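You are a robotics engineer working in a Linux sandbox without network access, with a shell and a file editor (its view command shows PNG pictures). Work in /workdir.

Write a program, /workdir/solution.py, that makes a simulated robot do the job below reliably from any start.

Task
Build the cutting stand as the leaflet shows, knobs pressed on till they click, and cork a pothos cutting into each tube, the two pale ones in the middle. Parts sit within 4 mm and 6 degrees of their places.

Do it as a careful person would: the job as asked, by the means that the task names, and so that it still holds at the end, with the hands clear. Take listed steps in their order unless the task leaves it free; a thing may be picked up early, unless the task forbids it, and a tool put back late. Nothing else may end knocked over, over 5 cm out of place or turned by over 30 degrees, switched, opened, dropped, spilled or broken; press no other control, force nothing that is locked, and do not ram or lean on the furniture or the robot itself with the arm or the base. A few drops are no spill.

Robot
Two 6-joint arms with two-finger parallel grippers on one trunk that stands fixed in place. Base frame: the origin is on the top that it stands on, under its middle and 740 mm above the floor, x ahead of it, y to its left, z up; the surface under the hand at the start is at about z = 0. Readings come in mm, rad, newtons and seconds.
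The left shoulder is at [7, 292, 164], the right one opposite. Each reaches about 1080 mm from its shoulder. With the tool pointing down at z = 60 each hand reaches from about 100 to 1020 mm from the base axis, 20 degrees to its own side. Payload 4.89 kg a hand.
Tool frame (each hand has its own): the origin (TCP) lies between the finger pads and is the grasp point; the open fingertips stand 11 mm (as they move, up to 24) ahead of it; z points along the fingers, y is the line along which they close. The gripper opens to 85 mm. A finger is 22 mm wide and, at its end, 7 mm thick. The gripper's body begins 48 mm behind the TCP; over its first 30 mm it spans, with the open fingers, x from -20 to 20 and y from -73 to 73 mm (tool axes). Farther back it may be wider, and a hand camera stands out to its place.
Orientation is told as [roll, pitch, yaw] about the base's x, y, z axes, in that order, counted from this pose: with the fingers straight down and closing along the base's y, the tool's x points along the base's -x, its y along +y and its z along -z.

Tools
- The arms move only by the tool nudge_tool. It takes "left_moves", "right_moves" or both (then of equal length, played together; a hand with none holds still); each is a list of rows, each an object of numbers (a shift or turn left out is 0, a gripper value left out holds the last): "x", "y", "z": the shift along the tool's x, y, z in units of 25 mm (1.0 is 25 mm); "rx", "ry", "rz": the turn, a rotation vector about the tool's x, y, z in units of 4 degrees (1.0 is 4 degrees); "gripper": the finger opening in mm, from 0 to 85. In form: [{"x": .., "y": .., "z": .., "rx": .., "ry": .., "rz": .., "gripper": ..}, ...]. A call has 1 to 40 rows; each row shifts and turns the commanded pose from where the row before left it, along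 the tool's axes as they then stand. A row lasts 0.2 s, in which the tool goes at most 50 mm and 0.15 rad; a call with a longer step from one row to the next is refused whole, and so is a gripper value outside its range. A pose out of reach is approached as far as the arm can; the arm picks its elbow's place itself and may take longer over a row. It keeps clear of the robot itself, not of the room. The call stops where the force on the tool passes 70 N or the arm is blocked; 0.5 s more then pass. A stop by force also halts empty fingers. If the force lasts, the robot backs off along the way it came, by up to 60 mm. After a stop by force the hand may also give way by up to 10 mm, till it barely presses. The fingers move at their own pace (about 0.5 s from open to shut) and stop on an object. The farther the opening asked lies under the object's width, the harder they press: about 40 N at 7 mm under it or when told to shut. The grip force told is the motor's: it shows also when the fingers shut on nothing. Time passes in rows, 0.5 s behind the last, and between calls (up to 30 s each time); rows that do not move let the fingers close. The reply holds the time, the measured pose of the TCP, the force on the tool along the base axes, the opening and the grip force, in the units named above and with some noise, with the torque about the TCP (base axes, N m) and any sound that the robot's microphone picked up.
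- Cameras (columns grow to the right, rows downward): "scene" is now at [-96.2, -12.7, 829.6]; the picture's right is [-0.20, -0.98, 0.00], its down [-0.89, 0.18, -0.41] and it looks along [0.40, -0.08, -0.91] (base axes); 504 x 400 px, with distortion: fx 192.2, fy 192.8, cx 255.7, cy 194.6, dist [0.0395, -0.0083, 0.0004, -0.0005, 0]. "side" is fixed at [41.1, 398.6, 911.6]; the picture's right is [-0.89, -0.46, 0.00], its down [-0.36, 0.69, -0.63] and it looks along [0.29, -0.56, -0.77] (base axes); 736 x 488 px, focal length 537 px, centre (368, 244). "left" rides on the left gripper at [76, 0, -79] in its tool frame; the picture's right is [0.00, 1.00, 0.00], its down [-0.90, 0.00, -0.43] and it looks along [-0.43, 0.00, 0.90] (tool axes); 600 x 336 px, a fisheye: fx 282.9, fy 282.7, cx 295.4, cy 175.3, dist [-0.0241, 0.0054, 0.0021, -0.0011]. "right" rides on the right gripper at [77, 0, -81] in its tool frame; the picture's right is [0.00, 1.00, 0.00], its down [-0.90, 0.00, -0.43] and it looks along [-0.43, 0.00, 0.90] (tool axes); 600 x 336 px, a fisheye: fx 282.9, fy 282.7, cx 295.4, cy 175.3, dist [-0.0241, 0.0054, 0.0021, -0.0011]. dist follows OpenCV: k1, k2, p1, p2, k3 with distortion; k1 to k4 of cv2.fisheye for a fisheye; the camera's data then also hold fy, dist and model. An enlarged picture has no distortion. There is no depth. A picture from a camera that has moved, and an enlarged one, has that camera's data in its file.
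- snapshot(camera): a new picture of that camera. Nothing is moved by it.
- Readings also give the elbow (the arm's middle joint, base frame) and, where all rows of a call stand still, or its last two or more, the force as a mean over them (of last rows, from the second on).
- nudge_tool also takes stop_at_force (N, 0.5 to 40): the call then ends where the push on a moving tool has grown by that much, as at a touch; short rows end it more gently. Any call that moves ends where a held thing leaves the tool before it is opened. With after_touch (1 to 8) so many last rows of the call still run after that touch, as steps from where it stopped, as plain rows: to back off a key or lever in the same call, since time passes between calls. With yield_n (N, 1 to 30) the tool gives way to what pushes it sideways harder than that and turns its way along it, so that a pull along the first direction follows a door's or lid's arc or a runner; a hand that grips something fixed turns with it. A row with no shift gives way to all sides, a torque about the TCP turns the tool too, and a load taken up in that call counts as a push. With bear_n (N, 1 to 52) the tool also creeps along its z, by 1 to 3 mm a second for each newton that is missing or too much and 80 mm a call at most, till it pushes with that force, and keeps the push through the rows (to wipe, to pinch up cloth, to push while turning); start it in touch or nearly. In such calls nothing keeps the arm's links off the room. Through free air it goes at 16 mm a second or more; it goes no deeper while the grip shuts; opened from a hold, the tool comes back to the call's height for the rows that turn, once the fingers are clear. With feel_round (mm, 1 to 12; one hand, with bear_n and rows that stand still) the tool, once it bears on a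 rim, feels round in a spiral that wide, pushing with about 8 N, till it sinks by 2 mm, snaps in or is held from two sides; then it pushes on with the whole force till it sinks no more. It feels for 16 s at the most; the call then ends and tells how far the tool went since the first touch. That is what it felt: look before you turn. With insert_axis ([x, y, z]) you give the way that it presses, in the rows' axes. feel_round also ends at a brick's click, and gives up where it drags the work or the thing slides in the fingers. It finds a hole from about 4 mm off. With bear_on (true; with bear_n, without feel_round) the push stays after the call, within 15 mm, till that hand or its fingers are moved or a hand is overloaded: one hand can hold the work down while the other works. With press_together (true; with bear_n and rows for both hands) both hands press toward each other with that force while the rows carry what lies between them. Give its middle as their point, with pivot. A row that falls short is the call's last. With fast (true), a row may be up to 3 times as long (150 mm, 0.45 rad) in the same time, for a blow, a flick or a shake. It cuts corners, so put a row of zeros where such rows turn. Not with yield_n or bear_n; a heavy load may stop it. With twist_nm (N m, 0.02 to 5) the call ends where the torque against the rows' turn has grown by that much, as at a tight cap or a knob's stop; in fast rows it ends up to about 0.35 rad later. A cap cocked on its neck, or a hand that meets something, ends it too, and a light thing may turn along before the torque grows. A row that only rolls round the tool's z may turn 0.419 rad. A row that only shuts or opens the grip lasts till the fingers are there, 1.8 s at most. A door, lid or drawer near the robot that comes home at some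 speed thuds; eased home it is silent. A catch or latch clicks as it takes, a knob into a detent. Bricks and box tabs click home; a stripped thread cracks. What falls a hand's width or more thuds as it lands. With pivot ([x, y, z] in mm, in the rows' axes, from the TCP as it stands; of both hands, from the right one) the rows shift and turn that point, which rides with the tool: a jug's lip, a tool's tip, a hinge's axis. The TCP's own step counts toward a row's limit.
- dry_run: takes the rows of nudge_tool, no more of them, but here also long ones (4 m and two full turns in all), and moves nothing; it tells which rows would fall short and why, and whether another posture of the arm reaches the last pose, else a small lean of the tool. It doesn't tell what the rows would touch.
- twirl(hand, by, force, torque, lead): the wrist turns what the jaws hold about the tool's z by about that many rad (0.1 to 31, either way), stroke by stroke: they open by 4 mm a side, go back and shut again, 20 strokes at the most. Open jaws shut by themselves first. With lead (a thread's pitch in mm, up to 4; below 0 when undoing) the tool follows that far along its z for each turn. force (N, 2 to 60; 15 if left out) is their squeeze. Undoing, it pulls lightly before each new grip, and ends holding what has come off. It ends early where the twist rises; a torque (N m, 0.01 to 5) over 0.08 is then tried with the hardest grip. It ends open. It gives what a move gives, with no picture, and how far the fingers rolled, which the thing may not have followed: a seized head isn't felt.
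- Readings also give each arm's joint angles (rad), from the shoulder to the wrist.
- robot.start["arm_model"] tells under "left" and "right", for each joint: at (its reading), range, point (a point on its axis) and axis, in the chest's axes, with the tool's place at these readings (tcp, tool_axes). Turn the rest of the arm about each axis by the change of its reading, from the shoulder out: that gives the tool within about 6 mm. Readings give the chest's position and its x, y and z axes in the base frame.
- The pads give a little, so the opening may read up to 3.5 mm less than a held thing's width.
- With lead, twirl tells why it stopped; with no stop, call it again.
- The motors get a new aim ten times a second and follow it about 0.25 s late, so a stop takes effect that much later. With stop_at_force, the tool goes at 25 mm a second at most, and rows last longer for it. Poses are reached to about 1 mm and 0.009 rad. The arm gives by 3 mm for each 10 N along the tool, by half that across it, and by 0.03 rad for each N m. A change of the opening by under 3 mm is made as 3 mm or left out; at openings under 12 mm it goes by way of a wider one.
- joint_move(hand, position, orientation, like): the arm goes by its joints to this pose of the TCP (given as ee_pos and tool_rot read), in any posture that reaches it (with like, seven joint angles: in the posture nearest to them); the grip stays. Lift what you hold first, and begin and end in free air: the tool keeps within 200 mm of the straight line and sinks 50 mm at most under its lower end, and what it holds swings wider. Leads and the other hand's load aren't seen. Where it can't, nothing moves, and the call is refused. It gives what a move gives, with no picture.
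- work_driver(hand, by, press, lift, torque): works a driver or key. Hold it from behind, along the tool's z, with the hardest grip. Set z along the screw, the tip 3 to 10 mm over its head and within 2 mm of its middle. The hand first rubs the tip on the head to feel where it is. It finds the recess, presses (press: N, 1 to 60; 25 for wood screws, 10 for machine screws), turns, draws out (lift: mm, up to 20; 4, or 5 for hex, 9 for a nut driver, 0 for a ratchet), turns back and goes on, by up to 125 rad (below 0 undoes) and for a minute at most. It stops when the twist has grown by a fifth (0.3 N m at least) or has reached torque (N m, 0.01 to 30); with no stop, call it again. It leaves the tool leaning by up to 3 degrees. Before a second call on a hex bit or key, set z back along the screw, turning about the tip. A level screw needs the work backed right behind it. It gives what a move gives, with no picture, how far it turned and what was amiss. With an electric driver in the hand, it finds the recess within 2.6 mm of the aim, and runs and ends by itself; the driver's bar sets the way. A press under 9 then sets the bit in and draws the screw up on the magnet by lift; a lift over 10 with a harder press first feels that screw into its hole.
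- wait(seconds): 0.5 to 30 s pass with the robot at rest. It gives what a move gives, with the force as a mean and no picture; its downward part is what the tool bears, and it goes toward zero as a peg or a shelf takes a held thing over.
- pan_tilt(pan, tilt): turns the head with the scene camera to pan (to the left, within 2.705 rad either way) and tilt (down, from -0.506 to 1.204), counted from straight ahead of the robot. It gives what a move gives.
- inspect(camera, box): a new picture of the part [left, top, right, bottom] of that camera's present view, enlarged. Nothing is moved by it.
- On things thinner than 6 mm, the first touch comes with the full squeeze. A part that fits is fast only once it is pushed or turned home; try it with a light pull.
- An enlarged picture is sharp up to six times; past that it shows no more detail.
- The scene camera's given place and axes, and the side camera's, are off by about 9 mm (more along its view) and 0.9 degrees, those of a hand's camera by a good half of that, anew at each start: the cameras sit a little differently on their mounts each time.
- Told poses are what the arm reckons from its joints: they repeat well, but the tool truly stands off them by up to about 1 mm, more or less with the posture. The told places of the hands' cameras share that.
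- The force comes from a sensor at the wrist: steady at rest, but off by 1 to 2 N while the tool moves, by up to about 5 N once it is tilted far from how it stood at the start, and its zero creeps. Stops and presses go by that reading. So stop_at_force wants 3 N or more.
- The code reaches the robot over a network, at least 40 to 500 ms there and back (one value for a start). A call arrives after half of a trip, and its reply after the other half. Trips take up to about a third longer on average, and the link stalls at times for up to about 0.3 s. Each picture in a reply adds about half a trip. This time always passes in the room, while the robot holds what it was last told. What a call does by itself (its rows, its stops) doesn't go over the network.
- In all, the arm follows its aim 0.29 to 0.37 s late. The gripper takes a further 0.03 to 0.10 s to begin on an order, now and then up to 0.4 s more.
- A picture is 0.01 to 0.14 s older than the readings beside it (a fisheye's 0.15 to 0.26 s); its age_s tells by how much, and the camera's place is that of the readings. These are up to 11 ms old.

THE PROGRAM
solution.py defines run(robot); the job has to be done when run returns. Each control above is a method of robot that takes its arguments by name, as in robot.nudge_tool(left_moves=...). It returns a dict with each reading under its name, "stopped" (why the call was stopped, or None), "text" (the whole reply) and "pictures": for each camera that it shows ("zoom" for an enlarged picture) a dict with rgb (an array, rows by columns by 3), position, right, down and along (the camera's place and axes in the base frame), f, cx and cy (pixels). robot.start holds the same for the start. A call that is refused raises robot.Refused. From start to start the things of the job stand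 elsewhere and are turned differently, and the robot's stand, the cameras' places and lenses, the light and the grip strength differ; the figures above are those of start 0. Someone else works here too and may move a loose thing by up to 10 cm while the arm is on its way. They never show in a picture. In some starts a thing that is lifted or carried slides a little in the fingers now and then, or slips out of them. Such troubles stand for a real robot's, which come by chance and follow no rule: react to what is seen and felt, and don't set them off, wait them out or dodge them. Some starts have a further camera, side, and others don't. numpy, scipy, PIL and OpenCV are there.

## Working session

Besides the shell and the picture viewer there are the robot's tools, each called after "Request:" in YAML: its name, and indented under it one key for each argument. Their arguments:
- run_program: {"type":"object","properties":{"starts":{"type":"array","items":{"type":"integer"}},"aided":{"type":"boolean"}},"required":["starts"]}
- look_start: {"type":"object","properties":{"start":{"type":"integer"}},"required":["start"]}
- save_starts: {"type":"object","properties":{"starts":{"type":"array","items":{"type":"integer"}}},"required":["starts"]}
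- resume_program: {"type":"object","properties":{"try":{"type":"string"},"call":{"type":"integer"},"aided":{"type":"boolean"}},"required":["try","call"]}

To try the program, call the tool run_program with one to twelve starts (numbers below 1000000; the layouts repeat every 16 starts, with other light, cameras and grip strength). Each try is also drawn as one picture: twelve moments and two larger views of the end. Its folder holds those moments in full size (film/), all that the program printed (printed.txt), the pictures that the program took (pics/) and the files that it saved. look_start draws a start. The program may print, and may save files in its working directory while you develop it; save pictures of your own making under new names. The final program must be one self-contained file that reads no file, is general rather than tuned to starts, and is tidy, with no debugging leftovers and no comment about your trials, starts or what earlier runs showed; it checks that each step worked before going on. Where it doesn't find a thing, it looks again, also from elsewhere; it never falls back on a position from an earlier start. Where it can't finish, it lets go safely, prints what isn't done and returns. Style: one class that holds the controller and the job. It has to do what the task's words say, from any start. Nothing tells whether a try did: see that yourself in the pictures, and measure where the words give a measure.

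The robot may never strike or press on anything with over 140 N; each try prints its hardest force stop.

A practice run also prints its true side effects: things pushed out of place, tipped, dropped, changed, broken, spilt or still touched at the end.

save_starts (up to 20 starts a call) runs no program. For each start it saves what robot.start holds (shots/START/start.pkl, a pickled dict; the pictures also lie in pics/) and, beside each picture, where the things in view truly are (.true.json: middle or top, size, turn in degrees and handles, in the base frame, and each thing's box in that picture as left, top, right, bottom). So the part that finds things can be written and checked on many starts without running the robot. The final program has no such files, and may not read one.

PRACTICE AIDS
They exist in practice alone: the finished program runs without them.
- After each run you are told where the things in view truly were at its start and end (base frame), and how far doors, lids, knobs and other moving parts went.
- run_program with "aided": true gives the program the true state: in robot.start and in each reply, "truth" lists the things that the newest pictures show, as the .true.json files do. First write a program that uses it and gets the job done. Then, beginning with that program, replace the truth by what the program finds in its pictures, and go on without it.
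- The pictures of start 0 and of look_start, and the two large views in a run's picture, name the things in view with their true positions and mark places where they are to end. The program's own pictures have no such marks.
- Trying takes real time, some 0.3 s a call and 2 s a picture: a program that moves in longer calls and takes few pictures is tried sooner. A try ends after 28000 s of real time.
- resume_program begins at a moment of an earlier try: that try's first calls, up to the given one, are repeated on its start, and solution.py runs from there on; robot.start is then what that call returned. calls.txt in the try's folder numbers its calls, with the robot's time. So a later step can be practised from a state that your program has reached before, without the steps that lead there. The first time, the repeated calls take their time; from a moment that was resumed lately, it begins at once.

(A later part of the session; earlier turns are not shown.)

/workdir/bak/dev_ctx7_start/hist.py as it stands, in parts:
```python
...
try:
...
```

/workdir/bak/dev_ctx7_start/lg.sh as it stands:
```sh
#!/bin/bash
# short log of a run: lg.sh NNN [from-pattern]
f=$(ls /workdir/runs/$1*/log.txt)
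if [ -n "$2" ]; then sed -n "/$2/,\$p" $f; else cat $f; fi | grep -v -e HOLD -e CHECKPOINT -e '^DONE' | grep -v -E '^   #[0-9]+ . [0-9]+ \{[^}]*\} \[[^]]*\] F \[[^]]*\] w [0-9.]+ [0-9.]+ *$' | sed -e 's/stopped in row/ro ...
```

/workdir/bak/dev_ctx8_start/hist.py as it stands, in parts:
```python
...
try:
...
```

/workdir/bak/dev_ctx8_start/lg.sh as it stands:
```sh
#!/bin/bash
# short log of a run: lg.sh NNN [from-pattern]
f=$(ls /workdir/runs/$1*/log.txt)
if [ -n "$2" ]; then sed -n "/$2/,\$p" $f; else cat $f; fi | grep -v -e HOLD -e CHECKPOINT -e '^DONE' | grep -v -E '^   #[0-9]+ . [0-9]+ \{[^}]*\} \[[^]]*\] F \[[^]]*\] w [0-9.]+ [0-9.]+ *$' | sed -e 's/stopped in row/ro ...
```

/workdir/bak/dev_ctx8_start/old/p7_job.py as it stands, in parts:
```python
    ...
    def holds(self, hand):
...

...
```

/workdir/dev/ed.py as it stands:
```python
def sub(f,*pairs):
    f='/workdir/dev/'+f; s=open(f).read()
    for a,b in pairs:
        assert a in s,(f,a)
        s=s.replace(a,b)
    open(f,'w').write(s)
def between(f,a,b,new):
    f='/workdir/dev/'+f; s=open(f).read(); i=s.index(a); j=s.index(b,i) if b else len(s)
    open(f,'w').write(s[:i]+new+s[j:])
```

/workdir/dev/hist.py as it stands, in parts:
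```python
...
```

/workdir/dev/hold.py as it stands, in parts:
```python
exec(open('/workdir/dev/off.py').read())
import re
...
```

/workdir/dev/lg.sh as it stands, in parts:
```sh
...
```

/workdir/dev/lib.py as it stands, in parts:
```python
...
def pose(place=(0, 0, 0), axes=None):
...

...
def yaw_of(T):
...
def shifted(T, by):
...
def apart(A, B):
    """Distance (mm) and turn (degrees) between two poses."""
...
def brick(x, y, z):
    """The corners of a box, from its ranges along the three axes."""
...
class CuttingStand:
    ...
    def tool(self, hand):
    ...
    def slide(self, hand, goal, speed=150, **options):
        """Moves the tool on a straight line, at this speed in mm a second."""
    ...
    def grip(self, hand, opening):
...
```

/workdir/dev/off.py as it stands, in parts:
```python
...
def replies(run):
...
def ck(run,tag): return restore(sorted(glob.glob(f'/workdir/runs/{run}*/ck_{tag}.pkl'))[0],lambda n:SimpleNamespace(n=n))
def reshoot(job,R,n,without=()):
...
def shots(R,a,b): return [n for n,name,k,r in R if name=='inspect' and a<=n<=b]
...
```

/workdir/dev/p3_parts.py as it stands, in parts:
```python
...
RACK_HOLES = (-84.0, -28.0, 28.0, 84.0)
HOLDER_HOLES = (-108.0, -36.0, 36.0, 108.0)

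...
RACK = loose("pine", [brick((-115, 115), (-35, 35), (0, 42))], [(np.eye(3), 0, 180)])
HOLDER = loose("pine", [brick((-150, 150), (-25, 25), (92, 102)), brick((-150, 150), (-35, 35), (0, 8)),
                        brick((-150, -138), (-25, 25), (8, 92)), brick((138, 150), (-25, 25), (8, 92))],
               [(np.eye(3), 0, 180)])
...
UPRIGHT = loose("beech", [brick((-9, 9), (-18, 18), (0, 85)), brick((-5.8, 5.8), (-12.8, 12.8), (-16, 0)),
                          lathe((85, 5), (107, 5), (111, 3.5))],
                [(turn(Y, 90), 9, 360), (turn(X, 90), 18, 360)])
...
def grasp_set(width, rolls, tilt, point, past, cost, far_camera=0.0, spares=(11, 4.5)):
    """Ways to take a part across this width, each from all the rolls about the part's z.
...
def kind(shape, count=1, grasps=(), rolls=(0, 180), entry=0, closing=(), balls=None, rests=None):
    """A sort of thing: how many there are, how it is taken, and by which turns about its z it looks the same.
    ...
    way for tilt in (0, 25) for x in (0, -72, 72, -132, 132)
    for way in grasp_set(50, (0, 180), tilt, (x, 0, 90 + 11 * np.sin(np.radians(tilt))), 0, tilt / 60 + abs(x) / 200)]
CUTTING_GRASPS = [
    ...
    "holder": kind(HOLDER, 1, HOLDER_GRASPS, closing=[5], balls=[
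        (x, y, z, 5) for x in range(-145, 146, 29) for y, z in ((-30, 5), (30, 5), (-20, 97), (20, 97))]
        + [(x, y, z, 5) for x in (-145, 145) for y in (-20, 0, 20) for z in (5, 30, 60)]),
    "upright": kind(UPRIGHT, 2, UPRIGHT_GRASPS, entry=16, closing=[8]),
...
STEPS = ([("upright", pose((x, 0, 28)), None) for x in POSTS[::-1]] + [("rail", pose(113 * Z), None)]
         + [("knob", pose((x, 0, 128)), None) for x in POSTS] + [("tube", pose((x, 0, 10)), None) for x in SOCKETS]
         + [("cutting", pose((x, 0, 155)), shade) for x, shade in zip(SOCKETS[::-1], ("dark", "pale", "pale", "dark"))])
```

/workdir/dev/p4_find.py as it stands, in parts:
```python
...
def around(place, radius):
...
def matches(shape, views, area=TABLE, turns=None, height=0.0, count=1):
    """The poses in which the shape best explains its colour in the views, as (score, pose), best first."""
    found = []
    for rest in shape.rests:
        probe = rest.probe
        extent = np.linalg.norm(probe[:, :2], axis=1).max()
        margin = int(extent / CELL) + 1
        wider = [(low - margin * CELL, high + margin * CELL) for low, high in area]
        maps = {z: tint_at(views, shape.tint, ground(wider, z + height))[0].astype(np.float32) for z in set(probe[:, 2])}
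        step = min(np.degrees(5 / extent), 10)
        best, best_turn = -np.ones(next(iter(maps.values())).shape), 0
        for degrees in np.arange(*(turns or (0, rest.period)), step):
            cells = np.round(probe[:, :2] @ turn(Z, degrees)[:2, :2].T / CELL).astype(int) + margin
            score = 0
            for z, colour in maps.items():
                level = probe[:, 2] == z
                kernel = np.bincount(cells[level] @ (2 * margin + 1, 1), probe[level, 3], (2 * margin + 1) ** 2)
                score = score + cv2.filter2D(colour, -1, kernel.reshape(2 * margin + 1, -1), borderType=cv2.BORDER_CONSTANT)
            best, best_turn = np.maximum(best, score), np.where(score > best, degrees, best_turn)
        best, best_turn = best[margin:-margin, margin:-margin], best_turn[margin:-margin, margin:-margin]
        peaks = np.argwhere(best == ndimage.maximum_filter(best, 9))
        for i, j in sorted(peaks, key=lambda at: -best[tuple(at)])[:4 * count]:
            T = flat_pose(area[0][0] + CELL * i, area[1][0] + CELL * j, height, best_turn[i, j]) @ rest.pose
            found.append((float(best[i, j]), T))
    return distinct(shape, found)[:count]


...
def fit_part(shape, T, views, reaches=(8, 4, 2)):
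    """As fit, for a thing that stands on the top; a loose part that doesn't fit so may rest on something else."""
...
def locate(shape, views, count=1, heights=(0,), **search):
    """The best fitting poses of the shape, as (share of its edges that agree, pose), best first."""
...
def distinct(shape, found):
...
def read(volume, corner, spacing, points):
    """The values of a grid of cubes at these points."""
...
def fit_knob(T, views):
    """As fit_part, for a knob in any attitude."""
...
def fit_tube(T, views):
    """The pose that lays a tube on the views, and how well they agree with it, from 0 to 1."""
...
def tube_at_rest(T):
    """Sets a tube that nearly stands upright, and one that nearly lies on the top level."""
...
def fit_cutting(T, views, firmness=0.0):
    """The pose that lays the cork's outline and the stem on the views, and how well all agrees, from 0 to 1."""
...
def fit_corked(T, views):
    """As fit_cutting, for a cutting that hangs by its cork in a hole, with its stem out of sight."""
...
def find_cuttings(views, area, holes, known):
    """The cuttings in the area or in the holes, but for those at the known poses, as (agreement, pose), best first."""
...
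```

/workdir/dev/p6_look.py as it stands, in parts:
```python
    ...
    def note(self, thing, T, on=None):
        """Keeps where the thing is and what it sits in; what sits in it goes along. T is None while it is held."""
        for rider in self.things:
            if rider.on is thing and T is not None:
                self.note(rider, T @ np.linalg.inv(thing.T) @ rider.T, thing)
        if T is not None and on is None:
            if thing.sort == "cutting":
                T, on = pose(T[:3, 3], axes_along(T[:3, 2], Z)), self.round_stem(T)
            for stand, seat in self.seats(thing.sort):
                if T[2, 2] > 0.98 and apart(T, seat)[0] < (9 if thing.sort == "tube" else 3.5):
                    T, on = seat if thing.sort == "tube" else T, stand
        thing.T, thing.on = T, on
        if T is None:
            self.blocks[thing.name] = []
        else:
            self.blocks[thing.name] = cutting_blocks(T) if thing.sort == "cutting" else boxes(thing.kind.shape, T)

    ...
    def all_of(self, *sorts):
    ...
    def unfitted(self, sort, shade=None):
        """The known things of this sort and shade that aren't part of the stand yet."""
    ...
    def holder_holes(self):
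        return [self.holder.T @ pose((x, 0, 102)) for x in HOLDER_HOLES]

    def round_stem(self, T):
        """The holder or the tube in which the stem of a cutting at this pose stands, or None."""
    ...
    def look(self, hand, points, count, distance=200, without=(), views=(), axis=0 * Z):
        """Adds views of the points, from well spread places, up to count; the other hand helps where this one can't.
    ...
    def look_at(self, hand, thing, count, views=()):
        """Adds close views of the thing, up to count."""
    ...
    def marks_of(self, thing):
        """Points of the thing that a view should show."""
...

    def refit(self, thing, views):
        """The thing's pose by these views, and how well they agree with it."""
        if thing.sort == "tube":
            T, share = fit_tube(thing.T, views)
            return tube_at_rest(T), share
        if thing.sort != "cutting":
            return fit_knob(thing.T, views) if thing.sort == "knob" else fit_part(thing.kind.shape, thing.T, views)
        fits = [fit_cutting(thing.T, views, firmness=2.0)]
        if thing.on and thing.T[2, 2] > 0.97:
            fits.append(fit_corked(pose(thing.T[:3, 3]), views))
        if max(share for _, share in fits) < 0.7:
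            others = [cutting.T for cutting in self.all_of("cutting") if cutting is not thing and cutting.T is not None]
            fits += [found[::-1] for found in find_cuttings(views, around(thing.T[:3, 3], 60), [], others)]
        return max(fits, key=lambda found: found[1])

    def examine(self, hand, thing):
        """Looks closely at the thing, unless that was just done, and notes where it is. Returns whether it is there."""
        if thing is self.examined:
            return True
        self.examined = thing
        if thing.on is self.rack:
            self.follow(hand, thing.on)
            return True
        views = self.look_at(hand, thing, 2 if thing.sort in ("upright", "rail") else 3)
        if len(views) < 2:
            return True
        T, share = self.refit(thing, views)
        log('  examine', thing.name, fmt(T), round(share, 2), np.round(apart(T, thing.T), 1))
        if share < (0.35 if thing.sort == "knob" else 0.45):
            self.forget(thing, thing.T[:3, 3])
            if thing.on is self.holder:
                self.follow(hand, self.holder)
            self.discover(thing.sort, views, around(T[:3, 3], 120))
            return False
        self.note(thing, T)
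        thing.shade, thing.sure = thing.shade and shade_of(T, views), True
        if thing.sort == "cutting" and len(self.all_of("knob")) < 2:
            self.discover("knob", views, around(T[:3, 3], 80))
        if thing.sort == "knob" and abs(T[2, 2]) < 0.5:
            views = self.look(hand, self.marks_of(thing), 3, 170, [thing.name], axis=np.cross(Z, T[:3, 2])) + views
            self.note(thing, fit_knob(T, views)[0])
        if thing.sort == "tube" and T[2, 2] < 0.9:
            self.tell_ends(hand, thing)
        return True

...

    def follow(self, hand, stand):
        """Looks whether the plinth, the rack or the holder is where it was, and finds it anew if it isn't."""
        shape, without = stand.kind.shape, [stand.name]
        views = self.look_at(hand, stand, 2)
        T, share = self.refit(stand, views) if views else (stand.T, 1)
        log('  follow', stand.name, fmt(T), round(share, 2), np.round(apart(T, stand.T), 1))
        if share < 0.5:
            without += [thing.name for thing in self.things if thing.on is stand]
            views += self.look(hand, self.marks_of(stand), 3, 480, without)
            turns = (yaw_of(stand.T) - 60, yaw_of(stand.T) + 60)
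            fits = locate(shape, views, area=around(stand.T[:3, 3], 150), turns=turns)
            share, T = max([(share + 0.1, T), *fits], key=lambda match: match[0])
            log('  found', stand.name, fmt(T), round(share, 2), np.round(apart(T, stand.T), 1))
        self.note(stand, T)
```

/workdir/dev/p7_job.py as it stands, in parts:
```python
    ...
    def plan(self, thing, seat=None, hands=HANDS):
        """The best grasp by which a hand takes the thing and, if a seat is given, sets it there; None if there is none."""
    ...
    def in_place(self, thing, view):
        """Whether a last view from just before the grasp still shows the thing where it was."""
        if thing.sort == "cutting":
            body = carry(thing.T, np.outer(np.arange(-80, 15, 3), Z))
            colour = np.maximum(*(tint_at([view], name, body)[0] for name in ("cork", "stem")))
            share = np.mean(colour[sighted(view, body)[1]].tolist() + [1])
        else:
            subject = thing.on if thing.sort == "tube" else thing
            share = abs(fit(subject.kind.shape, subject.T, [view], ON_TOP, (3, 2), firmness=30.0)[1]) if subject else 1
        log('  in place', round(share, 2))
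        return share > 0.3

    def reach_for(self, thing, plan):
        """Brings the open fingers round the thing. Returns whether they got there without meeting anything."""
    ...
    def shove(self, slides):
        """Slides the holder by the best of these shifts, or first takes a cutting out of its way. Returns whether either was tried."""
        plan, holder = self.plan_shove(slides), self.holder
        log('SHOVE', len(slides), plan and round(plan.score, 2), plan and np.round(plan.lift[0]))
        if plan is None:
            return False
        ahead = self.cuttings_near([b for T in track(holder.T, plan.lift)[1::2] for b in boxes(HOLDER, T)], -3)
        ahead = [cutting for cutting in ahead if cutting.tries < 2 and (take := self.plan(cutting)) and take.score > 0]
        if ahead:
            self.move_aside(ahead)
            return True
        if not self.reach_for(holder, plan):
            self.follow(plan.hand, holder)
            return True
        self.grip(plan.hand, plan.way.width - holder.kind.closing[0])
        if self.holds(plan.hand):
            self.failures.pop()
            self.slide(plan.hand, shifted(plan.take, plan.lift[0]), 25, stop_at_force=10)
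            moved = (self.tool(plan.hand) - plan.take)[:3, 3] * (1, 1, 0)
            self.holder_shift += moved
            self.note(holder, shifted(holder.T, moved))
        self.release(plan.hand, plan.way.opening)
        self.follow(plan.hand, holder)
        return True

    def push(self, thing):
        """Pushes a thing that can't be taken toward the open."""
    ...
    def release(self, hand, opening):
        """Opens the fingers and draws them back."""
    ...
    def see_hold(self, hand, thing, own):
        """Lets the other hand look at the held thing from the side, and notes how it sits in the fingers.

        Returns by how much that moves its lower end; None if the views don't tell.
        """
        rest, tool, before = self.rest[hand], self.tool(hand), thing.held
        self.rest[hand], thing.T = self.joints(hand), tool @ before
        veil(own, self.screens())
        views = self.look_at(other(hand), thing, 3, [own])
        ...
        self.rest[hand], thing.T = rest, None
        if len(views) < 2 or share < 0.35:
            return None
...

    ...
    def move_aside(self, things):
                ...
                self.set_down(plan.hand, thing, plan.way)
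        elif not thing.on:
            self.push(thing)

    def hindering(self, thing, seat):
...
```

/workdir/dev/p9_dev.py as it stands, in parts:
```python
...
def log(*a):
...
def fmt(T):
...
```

View /workdir/v/a.png

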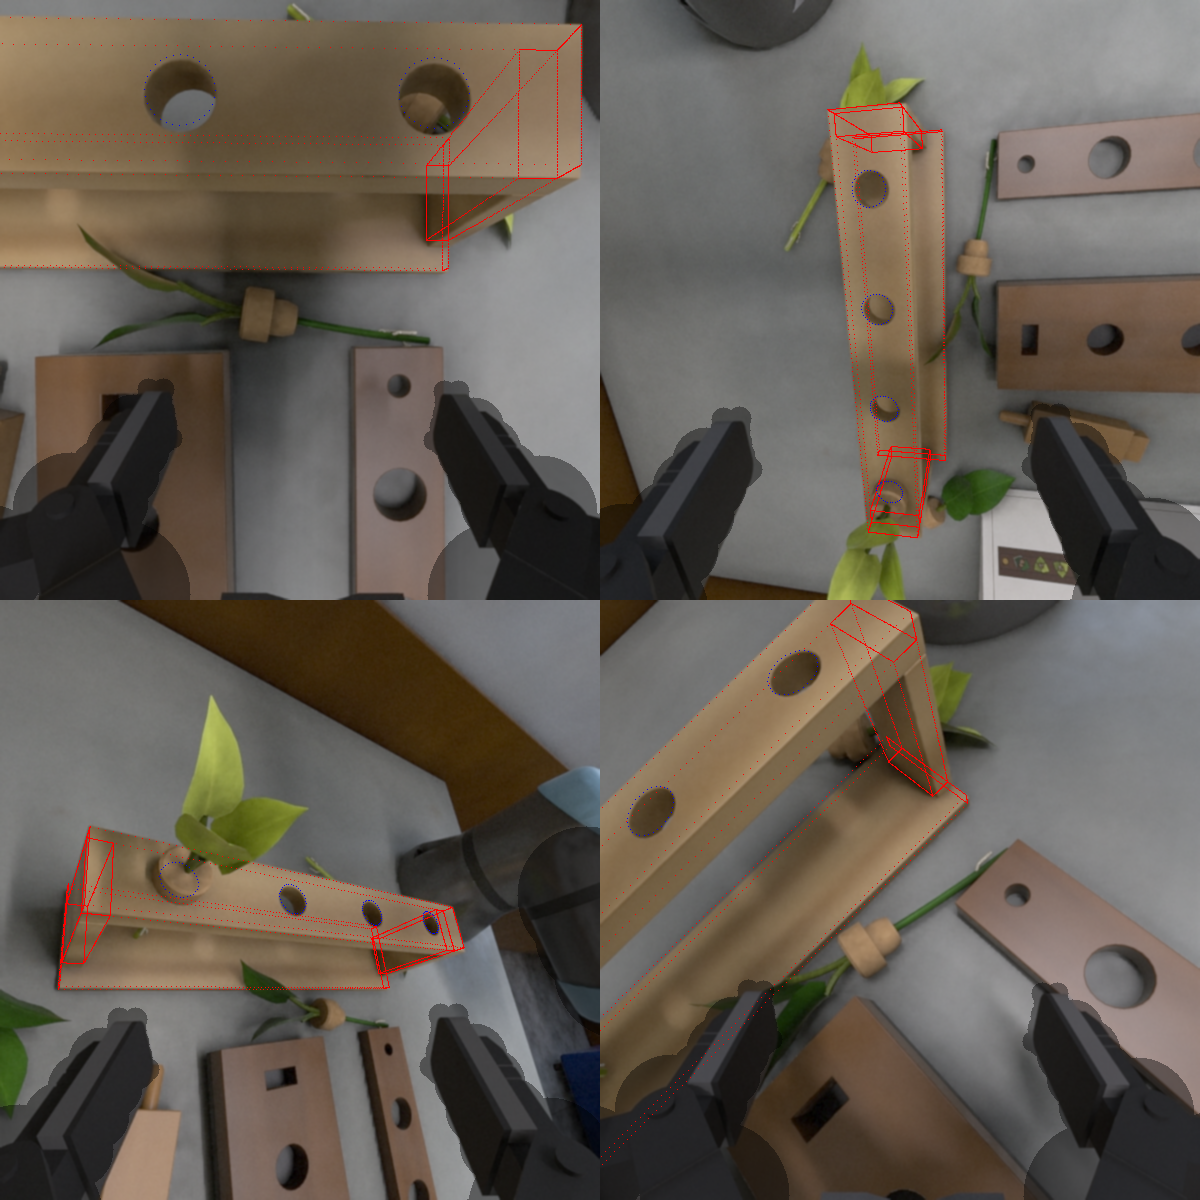

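```bash
cd /workdir; W=140 dev/lg.sh 032_start15 'STEP 9' | grep -v -E 'follow holder|^ #' | head -70; echo; W=140 dev/lg.sh 032_start0 | grep -v -E '^ \*|discover|upright|knob|rail' | head -60
```

```text
STEP 9
 examine c15 (114.2 -170.2 12.3|z -0.41 0.91 0.11) 0.92 [ 7.5 97.7]
 reach c15 left w 27 49 tilt 78 (110.3 -161.8 26.4|z 0.04 -0.09 -0.99) score 2.47 [ 0. 0. 60.]
 see hold 3 0.72 [-0.1 1. -0.5 0. -0.2 0.2] [(0.72, 0), (0.38, 8), (0.11, 10), (0.01, 28), (0.01, 28), (0.02, 44), (0.01, 44), (0.02, 60), (
 seated c15 1 0.8 [-0.9 0.3 -1.1 0. 0. 0. ]
STEP 10
 examine c14 (479.8 -471.6 15.0|z 1.00 -0.00 0.09) 0.92 [2.5 1.6]
 reach c14 right w 27 49 tilt 68 (491.6 -471.6 28.5|z -0.29 0.00 -0.96) score 3.8 [ 0. 0. 60.]
 see hold 3 0.81 [ 0.6 -0.1 -2.8 -0. 26.9 0. ] [(0.02, 1), (0.01, 14), (0.52, 21), (0.01, 28), (0.81, 27), (0.04, 44), (0.03, 44), (0.04, 60
 no put
 set down c14 (210.0 -20.0 17.0|z 0.00 0.99 0.12)
 examine c14 (214.6 -18.3 14.4|z 0.04 0.99 0.10) 0.88 [5.5 2.5]
 reach c14 right w 27 49 tilt 68 (215.0 -6.6 28.0|z -0.01 -0.28 -0.96) score 3.8 [ 0. 0. 60.]
 see hold 3 0.83 [ 0.1 -0.1 -0.2 -0.2 0.2 0.4] [(0.83, 0), (0.83, 6), (0.77, 7), (0.01, 28), (0.03, 28), (0.01, 44), (0.03, 44), (0.06, 60),
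 seated c14 1 0.76 [2.5 1.1 0.6 0. 0. 0. ]
STEP 11
 examine c12 (490.7 -280.9 22.0|z -0.31 -0.95 0.10) 0.9 [0.8 0.5]
ASIDE c12 None
RAKE c12 -1.17 [-51. 17. 0.] [ -0. -22. -45.]
 reach c12 right w 3 3 tilt 84 (517.6 -242.6 39.5|z 0.33 -0.11 -0.94) score -1.17 [-51. 17. 0.]
 examine c12 (470.4 -274.6 20.2|z 0.02 -0.99 0.15) 0.85 [10.3 6.1]
ASIDE c12 -0.17
 reach c12 right w 27 49 tilt 90 (470.5 -280.5 34.5|z 0.00 -0.15 -0.99) score -0.17 [-2. 95. 3.]
 set down c12 (210.0 -50.0 17.0|z -0.00 -0.99 0.12)
 examine c12 (219.0 -51.7 14.9|z -0.02 -0.99 0.12) 0.9 [9.4 1.1]
 reach c12 right w 27 49 tilt 62 (218.7 -64.5 28.2|z 0.01 0.36 -0.93) score 3.67 [ 0. 0. 60.]
 see hold 3 0.66 [-0.3 -0.2 0.5 0.2 -0.6 -0.4] [(0.66, 1), (0.02, 14), (0.1, 14), (0.01, 28), (0.1, 28), (0.01, 44), (0.14, 44), (0.01, 60),
 seated c12 1 0.82 [0.1 0.3 0.4 0. 0. 0. ]
STEP 12
 examine c13 (260.7 -374.7 13.8|z 0.99 0.02 0.14) 0.9 [0.7 0.3]
ASIDE c13 None
SHOVE 4 2.31 [140. 0. 0.]
 reach holder 0 left w 50 72 tilt 0 (282.6 -322.4 111.1|z 0.00 0.00 -1.00) score 2.31 [140. 0. 0.]
 no way to the grasp
 examine c13 (261.2 -375.2 13.8|z 0.99 0.01 0.14) 0.9 [0.7 0.1]
ASIDE c13 None
SHOVE 4 2.4 [140. 1. 0.]
 reach holder 0 right w 50 72 tilt 0 (283.1 -320.4 111.1|z 0.00 0.00 -1.00) score 2.4 [140. 1. 0.]
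 examine c13 (261.5 -375.1 13.5|z 0.99 0.01 0.14) 0.9 [0.4 0.3]
ASIDE c13 None
SHOVE 4 2.34 [140. 1. 0.]
 reach holder 0 left w 50 72 tilt 0 (281.4 -321.2 111.1|z 0.00 0.00 -1.00) score 2.34 [140. 1. 0.]
 examine c13 (261.4 -374.9 13.8|z 0.99 0.01 0.14) 0.9 [0.3 0.3]
ASIDE c13 None
SHOVE 5 2.35 [140. 3. 0.]
 reach holder 0 left w 50 72 tilt 0 (426.7 -318.7 111.1|z 0.00 0.00 -1.00) score 2.35 [140. 3. 0.]
 found holder 0 (355.9 -319.1 0.0|z 0.00 0.00 1.00) 0.66 [1.402e+02 1.000e-01]
 examine c13 (261.5 -374.9 14.0|z 0.99 0.01 0.14) 0.9 [0.2 0.1]
ASIDE c13 None
RAKE c13 -2.94 [-59. -1. 0.] [-12. 0. 126.]
 reach c13 right w 3 3 tilt 83 (387.9 -381.4 41.9|z -0.00 0.34 -0.94) score -2.94 [-59. -1. 0.]
 examine c13 (250.5 -375.4 13.8|z 0.99 -0.04 0.14) 0.84 [ 13.5 148.9]
ASIDE c13 None
RAKE c13 -2.68 [-52. -27. 0.] [ -8. -26. 119.]
 reach c13 right w 3 3 tilt 65 (377.7 -367.4 41.1|z -0.29 0.55 -0.79) score -2.68 [-52. -27. 0.]
 examine c13 (244.2 -378.0 13.9|z 0.99 -0.07 0.14) 0.86 [ 14.5 161.9]
ASIDE c13 None
RAKE c13 -0.76 [-39. -58. 0.] [ -4. -33. 94.]
 reach c13 right w 3 3 tilt 38 (356.0 -363.3 36.9|z -0.68 0.46 -0.57) score -0.76 [-39. -58. 0.]
 examine c13 (219.9 -397.1 13.1|z 0.97 -0.19 0.13) 0.94 [ 7.3 125.5]
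ASIDE c13 None
RAKE c13 1.27 [ 75. -66. 0.] [ -4. -19. -26.]
 reach c13 left w 3 3 tilt 83 (199.1 -373.6 29.7|z 0.00 0.00 -1.00) score 1.27 [ 75. -66. 0.]
 no way to the grasp
 examine c13 (219.5 -397.0 13.8|z 0.97 -0.19 0.14) 0.89 [0.8 0.6]
 reach c13 right w 27 36.0 tilt 55 (235.3 -404.3 31.5|z -0.41 0.30 -0.86) score 1.51 [ 0. 0. 60.]
 see hold 3 0.59 [-3.6 -0.7 5.2 -0.2 -8.1 0.2] [(0.59, 8), (0.52, 14), (0.01, 14), (0.35, 19), (0.01, 28), (0.02, 44), (0.01, 44), (0.0, 60)
 see hold 3 0.65 [-0. -0.4 0. -0.3 -0.8 0.3] [(0.65, 1), (0.55, 8), (0.21, 8), (0.01, 28), (0.01, 28), (0.01, 43), (0.01, 44), (0.02, 61), (
 seated c13 1 0.87 [-0.5 0.4 0.7 0. 0. 0. ]
SHOVE 3 2.16 [-113. -4. -0.]

 holder first (361.0 -322.0 0.0|z 0.00 0.00 1.00)
 examine c14 (193.9 -365.0 90.6|z 0.02 0.04 1.00) 0.75 [0.2 0.6]
 examine c15 (441.0 -484.8 14.0|z -0.39 -0.91 0.12) 0.87 [2.2 0.2]
 examine c13 (457.9 -278.5 25.2|z -0.33 -0.94 0.06) 0.85 [0.9 0.2]
ASIDE c13 -0.91
 reach c13 right w 27 36.0 tilt 120 (451.6 -275.7 37.0|z 0.23 -0.65 -0.72) score -0.91 [-41. 86. 3.]
 set down c13 (540.0 190.0 17.0|z 0.70 0.70 0.12)
STEP 0
STEP 1
STEP 9
 examine c13 (537.5 190.0 13.5|z 0.67 0.73 0.14) 0.93 [4.3 2.8]
 reach c13 left w 27 49 tilt 68 (545.0 198.2 27.6|z -0.16 -0.18 -0.97) score 3.75 [ 0. 0. 60.]
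 see hold 3 0.65 [-0.2 -0. 0.5 0.1 0.2 -0.3] [(0.65, 0), (0.01, 14), (0.53, 9), (0.01, 28), (0.02, 28), (0.01, 44), (0.02, 44), (0.01, 60), 
 seated c13 1 0.88 [ 0.7 0.5 -0.1 0. 0. 0. ]
STEP 10
 examine c12 (351.8 -460.3 16.0|z 0.99 0.04 0.14) 0.95 [1.1 0.2]
 reach c12 right w 27 49 tilt 68 (363.5 -456.1 32.0|z -0.24 -0.25 -0.94) score 3.25 [ 0. 0. 60.]
 see hold 3 0.75 [-0.1 0.2 0.2 -0.1 0.1 0.2] [(0.75, 0), (0.49, 9), (0.44, 8), (0.01, 28), (0.02, 28), (0.01, 44), (0.02, 44), (0.01, 60), (
 seated c12 1 0.85 [ 0.4 -0.4 0.8 0. 0. 0. ]
STEP 11
 examine c15 (441.1 -485.0 13.4|z -0.38 -0.92 0.12) 0.93 [0.6 0.4]
ASIDE c15 0.78
 reach c15 right w 27 49 tilt 105 (440.3 -486.9 29.1|z -0.14 -0.34 -0.93) score 0.78 [ 0. 0. 60.]
 set down c15 (180.0 -140.0 17.0|z -0.00 -0.99 0.12)
 examine c15 (180.0 -139.9 13.5|z -0.01 -0.99 0.12) 0.93 [3.5 0.4]
 reach c15 left w 27 49 tilt 62 (179.9 -152.6 27.0|z 0.00 0.36 -0.93) score 3.67 [ 0. 0. 60.]
 see hold 3 0.74 [ 0.1 0.2 -0.2 -0.3 0.6 0.5] [(0.74, 1), (0.41, 7), (0.74, 5), (0.06, 28), (0.01, 28), (0.03, 44), (0.01, 44), (0.01, 60), 
 seated c15 1 0.83 [-0.1 0.5 0.7 0. 0. 0. ]
STEP 12
 examine c14 (194.4 -365.1 90.6|z 0.03 0.03 1.00) 0.75 [0.5 0.8]
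ASIDE c14 None
SHOVE 0 None None
RAKE c14 -0.82 [ 12. -69. 0.] [-20. -33. 26.]
 reach c14 right w 3 3 tilt 54 (184.9 -307.6 129.4|z 0.15 -0.81 -0.57) score -0.82 [ 12. -69. 0.]
 examine c14 (261.0 -430.3 16.5|z 0.65 -0.76 0.06) 0.91 [ 95. 163.4]
 reach c14 right w 27 49 tilt 68 (272.4 -437.8 31.5|z -0.39 0.09 -0.92) score 3.48 [ 0. 0. 60.]
 see hold 3 0.52 [ 0. -0.1 -0.1 0. -0.4 -0. ] [(0.52, 0), (0.46, 5), (0.23, 7), (0.04, 34), (0.03, 28), (0.08, 42), (0.03, 44), (0.01, 60), 
 seated c14 1 0.82 [0.2 0.4 0.2 0. 0. 0. ]
 seated c13 3 0.89 [-1. 0.9 -1.4 0. 0. 0. ]
 seated c12 3 0.73 [-1. -1. 0. 0. 0. 0.]
 seated c15 3 0.72 [-0. -0.2 0.4 0. 0. 0. ]
 seated c14 3 0.8 [-0.1 -0.4 0.6 0. 0. 0. ]
real 1097
```

```bash
cd /workdir; for k in upright rail knob tube cutting holder; do echo -n "$k: "; for f in runs/0{27,29,30,31,32}*/log.txt; do grep -A1 "reach $k" $f | grep 'in place' | awk '{printf "%s ",$3}'; done; echo; done; for k in upright knob; do echo -n "examine $k: "; grep -h "examine $k" runs/0{27,29,30,31,32}*/log.txt | sed -E 's/.*\) //' | awk '{printf "%s ",$1}'; echo; done; for k in rack plinth; do echo -n "follow $k: "; grep -h "follow $k" runs/0{27,29,30,31,32}*/log.txt | sed -E 's/.*\) //' | awk '{printf "%s ",$1}'; echo; done; echo -n 'track: '; grep -h "  track" runs/0{31,32}*/log.txt | awk '{printf "%s ",$4}'; echo; grep -h "seated" runs/0{31,32}*/log.txt | awk '{printf "%s:%s/%s ",substr($2,1,1),$4,$5}'
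```

```text
upright: 0.99 0.93 0.99 0.97 0.98 1.0 0.97 0.96 0.96 0.94 0.99 0.99 0.98 0.99 0.96 0.94 0.97 0.96 0.94 0.97 0.97 0.96 0.97 1.0 1.0 0.94 0.99 0.94 0.98 0.98 0.98 0.92 0.93 0.95 0.95 0.99 0.0 0.94 
rail: 0.9 0.97 0.94 0.91 0.94 0.84 0.43 0.47 0.98 1.0 
knob: 0.67 0.71 0.68 0.66 0.72 0.73 0.69 0.98 0.66 0.79 0.68 0.73 0.77 1.0 0.66 0.74 
tube: 0.94 0.85 0.96 0.96 0.8 0.86 0.88 0.91 0.82 0.84 0.95 0.95 0.95 0.95 0.97 0.94 0.89 0.83 0.88 0.92 0.77 0.87 0.97 0.95 
cutting: 0.96 0.99 1.0 0.98 0.98 0.97 1.0 1.0 0.98 0.98 0.91 1.0 0.98 0.98 1.0 1.0 0.96 1.0 1.0 1.0 0.99 0.99 0.99 1.0 0.99 0.93 1.0 0.98 1.0 0.98 1.0 1.0 1.0 0.98 0.98 1.0 0.94 1.0 0.94 1.0 0.98 1.0 0.98 1.0 1.0 1.0 0.89 0.94 0.91 0.91 
holder: 0.3 0.53 0.31 0.65 0.4 0.6 0.57 0.4 0.22 0.21 0.18 
examine upright: 0.98 0.97 0.96 0.89 0.81 0.73 0.81 0.8 0.91 0.91 0.85 0.84 0.92 0.88 0.83 0.96 0.95 0.94 0.98 0.96 0.97 0.95 0.96 0.97 0.95 0.98 0.83 0.98 0.95 0.97 0.86 0.94 0.82 0.97 0.92 0.98 0.94 0.97 0.85 0.95 0.0 0.92 
examine knob: 0.68 0.48 0.44 0.83 0.53 0.73 0.77 1.0 0.45 0.78 0.79 0.77 0.8 0.81 0.78 0.81 0.77 0.74 0.86 0.85 
follow rack: 0.87 0.87 0.88 0.84 0.88 0.85 0.92 0.96 0.87 0.9 0.91 0.92 0.83 0.92 0.96 0.96 0.82 0.91 0.92 0.94 0.85 0.89 0.94 0.96 
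follow plinth: 0.68 0.72 0.78 0.76 0.74 0.78 0.73 0.72 0.91 0.95 0.98 0.98 0.93 0.92 
track: 0.71 0.96 -1.0 0.88 0.82 0.96 0.86 0.81 0.64 0.46 0.58 0.47 0.4 0.5 0.31 0.5 0.65 0.62 0.67 0.57 0.57 0.5 0.84 0.54 0.95 -1.0 0.87 0.86 0.85 0.89 0.92 0.99 0.63 0.66 0.67 0.62 0.62 0.59 0.64 -1.0 -1.0 0.38 0.57 0.98 0.7 -1.0 0.82 0.83 0.84 0.93 0.88 0.87 0.54 0.53 0.67 0.76 0.86 0.59 -1.0 -1.0 -1.0 -1.0 -1.0 -1.0 -1.0 0.73 0.8 0.97 0.91 0.88 0.9 0.61 0.62 0.94 0.75 -1.0 0.34 0.97 0.84 0.95 0.89 0.9 0.73 0.62 0.62 0.76 0.69 0.63 
u:1/0.81 u:1/0.79 r:1/0.74 c:1/0.77 c:3/0.77 u:1/0.84 u:1/0.84 u:1/0.94 r:1/0.82 c:1/0.85 c:1/0.8 c:1/0.86 c:1/0.86 c:3/0.85 c:3/0.7 c:3/0.76 c:3/0.82 u:1/0.91 u:1/0.82 r:1/0.68 c:1/0.88 c:1/0.85 c:1/0.83 c:1/0.82 c:3/0.89 c:3/0.73 c:3/0.72 c:3/0.8 u:1/0.88 u:1/0.81 r:1/0.69 c:1/0.8 c:1/0.87 c:3/0.81 c:3/0.8 u:1/0.88 u:1/0.84 r:1/0.9 c:1/0.8 c:1/0.76 c:1/0.82 c:1/0.87 c:3/0.83 c:3/0.7 c:3/0.77 c:3/0.78 
```

```bash
cd /workdir; W=150 dev/lg.sh 032_start15 'STEP 0' | sed -n '1,/STEP 9/p' | head -24; python3 dev/hist.py 032_start15 upright | head -14
```

```text
STEP 0
 examine upright 8 (442.2 -128.1 9.0|z 0.01 -1.00 0.00) 0.97 [1.2 0.2]
ASIDE upright 8 1.15
 reach upright 8 right w 36 45.0 tilt 72 (442.8 -186.3 28.0|z -0.00 0.31 -0.95) score 1.15 [ 0. 0. 60.]
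 set down upright 8 (120.0 190.0 9.0|z -0.00 -1.00 0.00)
 examine upright 8 (120.1 189.9 9.0|z 0.00 -1.00 0.00) 0.85 [0.2 0.1]
 reach upright 8 left w 36 58 tilt 60 (120.2 126.9 28.1|z -0.00 0.50 -0.87) score 3.65 [ 0. 0. 60.]
 seated upright 8 1 0.88 [ 0.1 0.8 -0. -1. -0.1 0.1]
STEP 1
 examine upright 9 (478.1 18.8 9.0|z -0.07 1.00 0.00) 0.95 [0.7 0.3]
ASIDE upright 9 1.57
 reach upright 9 right w 36 58 tilt 90 (474.6 70.7 25.6|z 0.00 -0.00 -1.00) score 1.57 [ 0. 0. 60.]
 examine upright 9 (478.1 18.8 9.0|z -0.07 1.00 0.00) 0.0 [0. 0.]
 FORGET upright 9 [478. 19. 9.]
 discover upright [(0.86, '(441.2 -69.3 9.0|z -0.05 1.00 0.00)'), (0.45, '(382.3 -29.3 18.0|z -0.04 1.00 0.00)'), (0.37, '(356.5 -43.6 46.0|z -0.01 1.
 examine upright 19 (441.1 -69.3 9.0|z -0.05 1.00 0.00) 0.92 [0. 0.]
 reach upright 19 right w 36 45.0 tilt 60 (437.7 -6.3 28.1|z 0.03 -0.50 -0.87) score 2.5 [ 0. 0. 60.]
 seated upright 19 1 0.84 [-0.5 -0.1 0.3 0. 0.3 0.2]
 examine rail 7 (229.5 -70.9 0.0|z 0.00 0.00 1.00) 0.99 [0.6 0. ]
 reach rail 7 left w 46 68 tilt 0 (229.5 -70.9 24.3|z 0.00 0.00 -1.00) score 4.0 [ 0. 0. 60.]
 seated rail 7 1 0.9 [-0. 0.3 0.4 -0.1 0. 0.2]
 examine knob 11 (201.7 208.7 -0.0|z 0.00 0.00 1.00) 0.86 [0.8 0.2]
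 examine knob 10 (87.1 -5.2 -0.0|z 0.00 0.00 1.00) 0.85 [0.9 0. ]
STEP 9
1 wooden upright [475, 66, 9] yaw 94 tilt 90
1 wooden upright [443, -175, 9] yaw -90 tilt 90
102 wooden upright [442, -174, 69] yaw -171 tilt 90
103 wooden upright [119, 143, 54] yaw 166 tilt 90
104 wooden upright [120, 143, 9] yaw -146 tilt 90
117 wooden upright [120, 144, 69] yaw -171 tilt 90
118 wooden upright [352, 73, 104] yaw 91 tilt 0
120 wooden upright [351, 73, 94] yaw 91 tilt 0
121 wooden upright [351, 73, 76] yaw 91 tilt 0
130 wooden upright [452, 12, 9] yaw 66 tilt 90
132 wooden upright [438, -21, 9] yaw 93 tilt 90
147 wooden upright [438, -21, 68] yaw 142 tilt 90
148 wooden upright [354, -236, 104] yaw -89 tilt 1
150 wooden upright [352, -237, 94] yaw -90 tilt 1
```

```bash
cd /workdir; cat > /tmp/e.py <<'E'
exec(open('/workdir/dev/ed.py').read())
sub('p3_parts.py',
('''[brick((-150, 150), (-25, 25), (92, 102)), brick((-150, 150), (-35, 35), (0, 8)),
                        brick((-150, -138), (-25, 25), (8, 92)), brick((138, 150), (-25, 25), (8, 92))]''',
'''[brick((-150, 150), (-22, 22), (90, 102)), brick((-150, 150), (-35, 35), (0, 8)),
                        brick((-150, -138), (-22, 22), (8, 90)), brick((138, 150), (-22, 22), (8, 90))]'''),
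('grasp_set(50, (0, 180), tilt, (x, 0, 90 +','grasp_set(44, (0, 180), tilt, (x, 0, 88 +'),
('(-20, 97), (20, 97))]','(-17, 97), (17, 97))]'),
('for y in (-20, 0, 20) for z','for y in (-17, 0, 17) for z'))
sub('p7_job.py',
('''        self.grip(plan.hand, plan.way.width - holder.kind.closing[0])
        if self.holds(plan.hand):
            self.failures.pop()
            self.slide(plan.hand, shifted(plan.take, plan.lift[0]), 25, stop_at_force=10)
            moved = (self.tool(plan.hand) - plan.take)[:3, 3] * (1, 1, 0)
            self.holder_shift += moved
            self.note(holder, shifted(holder.T, moved))
        self.release(plan.hand, plan.way.opening)
        self.follow(plan.hand, holder)
''','''        before = holder.T
        self.grip(plan.hand, plan.way.width - holder.kind.closing[0])
        if self.holds(plan.hand):
            self.failures.pop()
            self.slide(plan.hand, shifted(plan.take, plan.lift[0]), 25, stop_at_force=10)
            self.note(holder, shifted(before, (self.tool(plan.hand) - plan.take)[:3, 3] * (1, 1, 0)))
        self.release(plan.hand, plan.way.opening)
        self.follow(plan.hand, holder)
        self.holder_shift += (holder.T - before)[:3, 3]
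'''),
('''        return share > 0.3

    def reach_for''','''        return share > (0.3 if thing.sort in ("knob", "holder") or thing.tries > 3 else 0.6)

    def reach_for'''),
('''        if len(views) < 2 or share < 0.35:''','''        if len(views) < 2 or share < (0.35 if thing.sort == "cutting" else 0.5):'''),
('''        elif not thing.on:
            self.push(thing)
''','''        elif thing.on:
            thing.tries += 1
        else:
            self.push(thing)
'''))
between('p6_look.py','    def refit(self','    def examine(self','''    def refit(self, thing, views):
        """The thing's pose by these views, and how well they agree with it; after a poor fit it is sought close by."""
        shape, place = thing.kind.shape, thing.T[:3, 3]
        others = [known.T for known in self.all_of(thing.sort) if known is not thing and known.T is not None]
        if thing.sort == "knob":
            return fit_knob(thing.T, views)
        if thing.sort == "tube":
            T, share = fit_tube(thing.T, views)
            return tube_at_rest(T), share
        if thing.sort == "cutting":
            T, share = fit_cutting(thing.T, views, firmness=2.0)
            found = [fit_corked(pose(place), views)[::-1]] if thing.on and thing.T[2, 2] > 0.97 else []
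            if max([(share, T), *found], key=lambda match: match[0])[0] < 0.7:
                found += find_cuttings(views, around(place, 60), [], others)
        else:
            T, share = fit_part(shape, thing.T, views)
            turns = None if shape is UPRIGHT else yaw_of(thing.T) + np.array([-80, 80])
            found = locate(shape, views, 2, area=around(place, 120), turns=turns) if share < 0.85 else []
            found = [(score - 0.1, F) for score, F in found if all(len(distinct(shape, [(1, F), (1, O)])) > 1 for O in others)]
        return max([(share, T), *found], key=lambda match: match[0])[::-1]

''')
between('p6_look.py','    def follow(self',None,'''    def follow(self, hand, stand):
        """Looks whether the plinth, the rack or the holder is where it was, and finds it anew if it isn't."""
        views = self.look_at(hand, stand, 2)
        T, share = self.refit(stand, views) if views else (stand.T, 1)
        log('  follow', stand.name, fmt(T), round(share, 2), np.round(apart(T, stand.T), 1))
        if share < 0.5:
            without = [thing.name for thing in self.things if stand is thing or stand is thing.on]
            T, share = self.refit(stand, views + self.look(hand, self.marks_of(stand), 3, 480, without))
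            log('  found', stand.name, fmt(T), round(share, 2), np.round(apart(T, stand.T), 1))
        self.note(stand, T)
''')
sub('p6_look.py',
('''self.round_stem(T)
''','''self.round_stem(T)
                T[2, 3] = max(T[2, 3], HOLDER_HEIGHT * (on is self.holder))
'''),
('pose((x, 0, 102)) for x in HOLDER_HOLES','pose((x, 0, HOLDER_HEIGHT)) for x in HOLDER_HOLES'))
sub('p3_parts.py',('HOLDER_HOLES = (-108.0, -36.0, 36.0, 108.0)','HOLDER_HOLES, HOLDER_HEIGHT = (-108.0, -36.0, 36.0, 108.0), 102'))
sub('p4_find.py',('np.arange(*(turns or (0, rest.period)), step)','np.arange(*((0, rest.period) if turns is None else turns), step)'))
E
python3 /tmp/e.py; dev/build.sh; cat > /tmp/t.py <<'E'
exec(open('/workdir/dev/off.py').read())
R=replies('032_start1'); job=ck('032_start1','s2')
rail=job.all_of('rail')[0]; print(fmt(rail.T), job.robot.n)
ns=shots(R,job.robot.n,job.robot.n+8)[:2]; V=[reshoot(job,R,n,[rail.name]) for n in ns]
t0=time.time(); T,s=job.refit(rail,V); print(ns,fmt(T),s,time.time()-t0)
job=ck('032_start1','s10'); job.robot=SimpleNamespace(n=0)
for t in job.unfitted('cutting'):
    job.note(t,t.T); p=job.plan(t,STEPS[10][1]); q=job.plan(t); print(t.name,fmt(t.T),t.on and t.on.name,p and round(p.score,2),q and round(q.score,2))
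job.note(job.holder,job.holder.T)
for t in job.unfitted('cutting'):
    job.note(t,t.T); p=job.plan(t,STEPS[10][1]); q=job.plan(t); print(t.name,fmt(t.T),t.on and t.on.name,p and round(p.score,2),q and round(q.score,2))
E
python3 /tmp/t.py
```

```text
(358.5 -60.3 113.0|z 0.00 0.00 1.00|yaw 91.7) 382
[382, 384] (358.5 -59.0 113.0|z 0.00 0.00 1.00|yaw 91.7) 0.6949152542372882 0.4361546039581299
cutting 12 (225.4 -381.7 13.3|z -0.86 0.51 0.09|yaw -30.7) None None -1.17
cutting 14 (569.9 -304.0 12.8|z -0.67 0.73 0.12|yaw -47.3) None None 1.28
cutting 15 (460.8 -317.8 102.0|z 0.00 0.00 1.00|yaw 5.2) holder 0 1.7 -0.18
cutting 12 (225.4 -381.7 13.3|z -0.86 0.51 0.09|yaw -30.7) None None -1.12
cutting 14 (569.9 -304.0 12.8|z -0.67 0.73 0.12|yaw -47.3) None None 1.28
cutting 15 (460.8 -317.8 102.0|z 0.00 0.00 1.00|yaw 5.2) holder 0 1.74 -0.14
```

```bash
cd /workdir; sed -i "s/'032_start1','s2'/'032_start1','s1'/" /tmp/t.py; sed -i '/s10/,$d' /tmp/t.py; python3 /tmp/t.py
```

```text
(227.4 -69.8 0.0|z 0.00 0.00 1.00|yaw 91.0) 244
[244, 246] (230.3 -34.6 0.0|z 0.00 0.00 1.00|yaw 90.2) 0.8919786096256684 0.608253002166748
```

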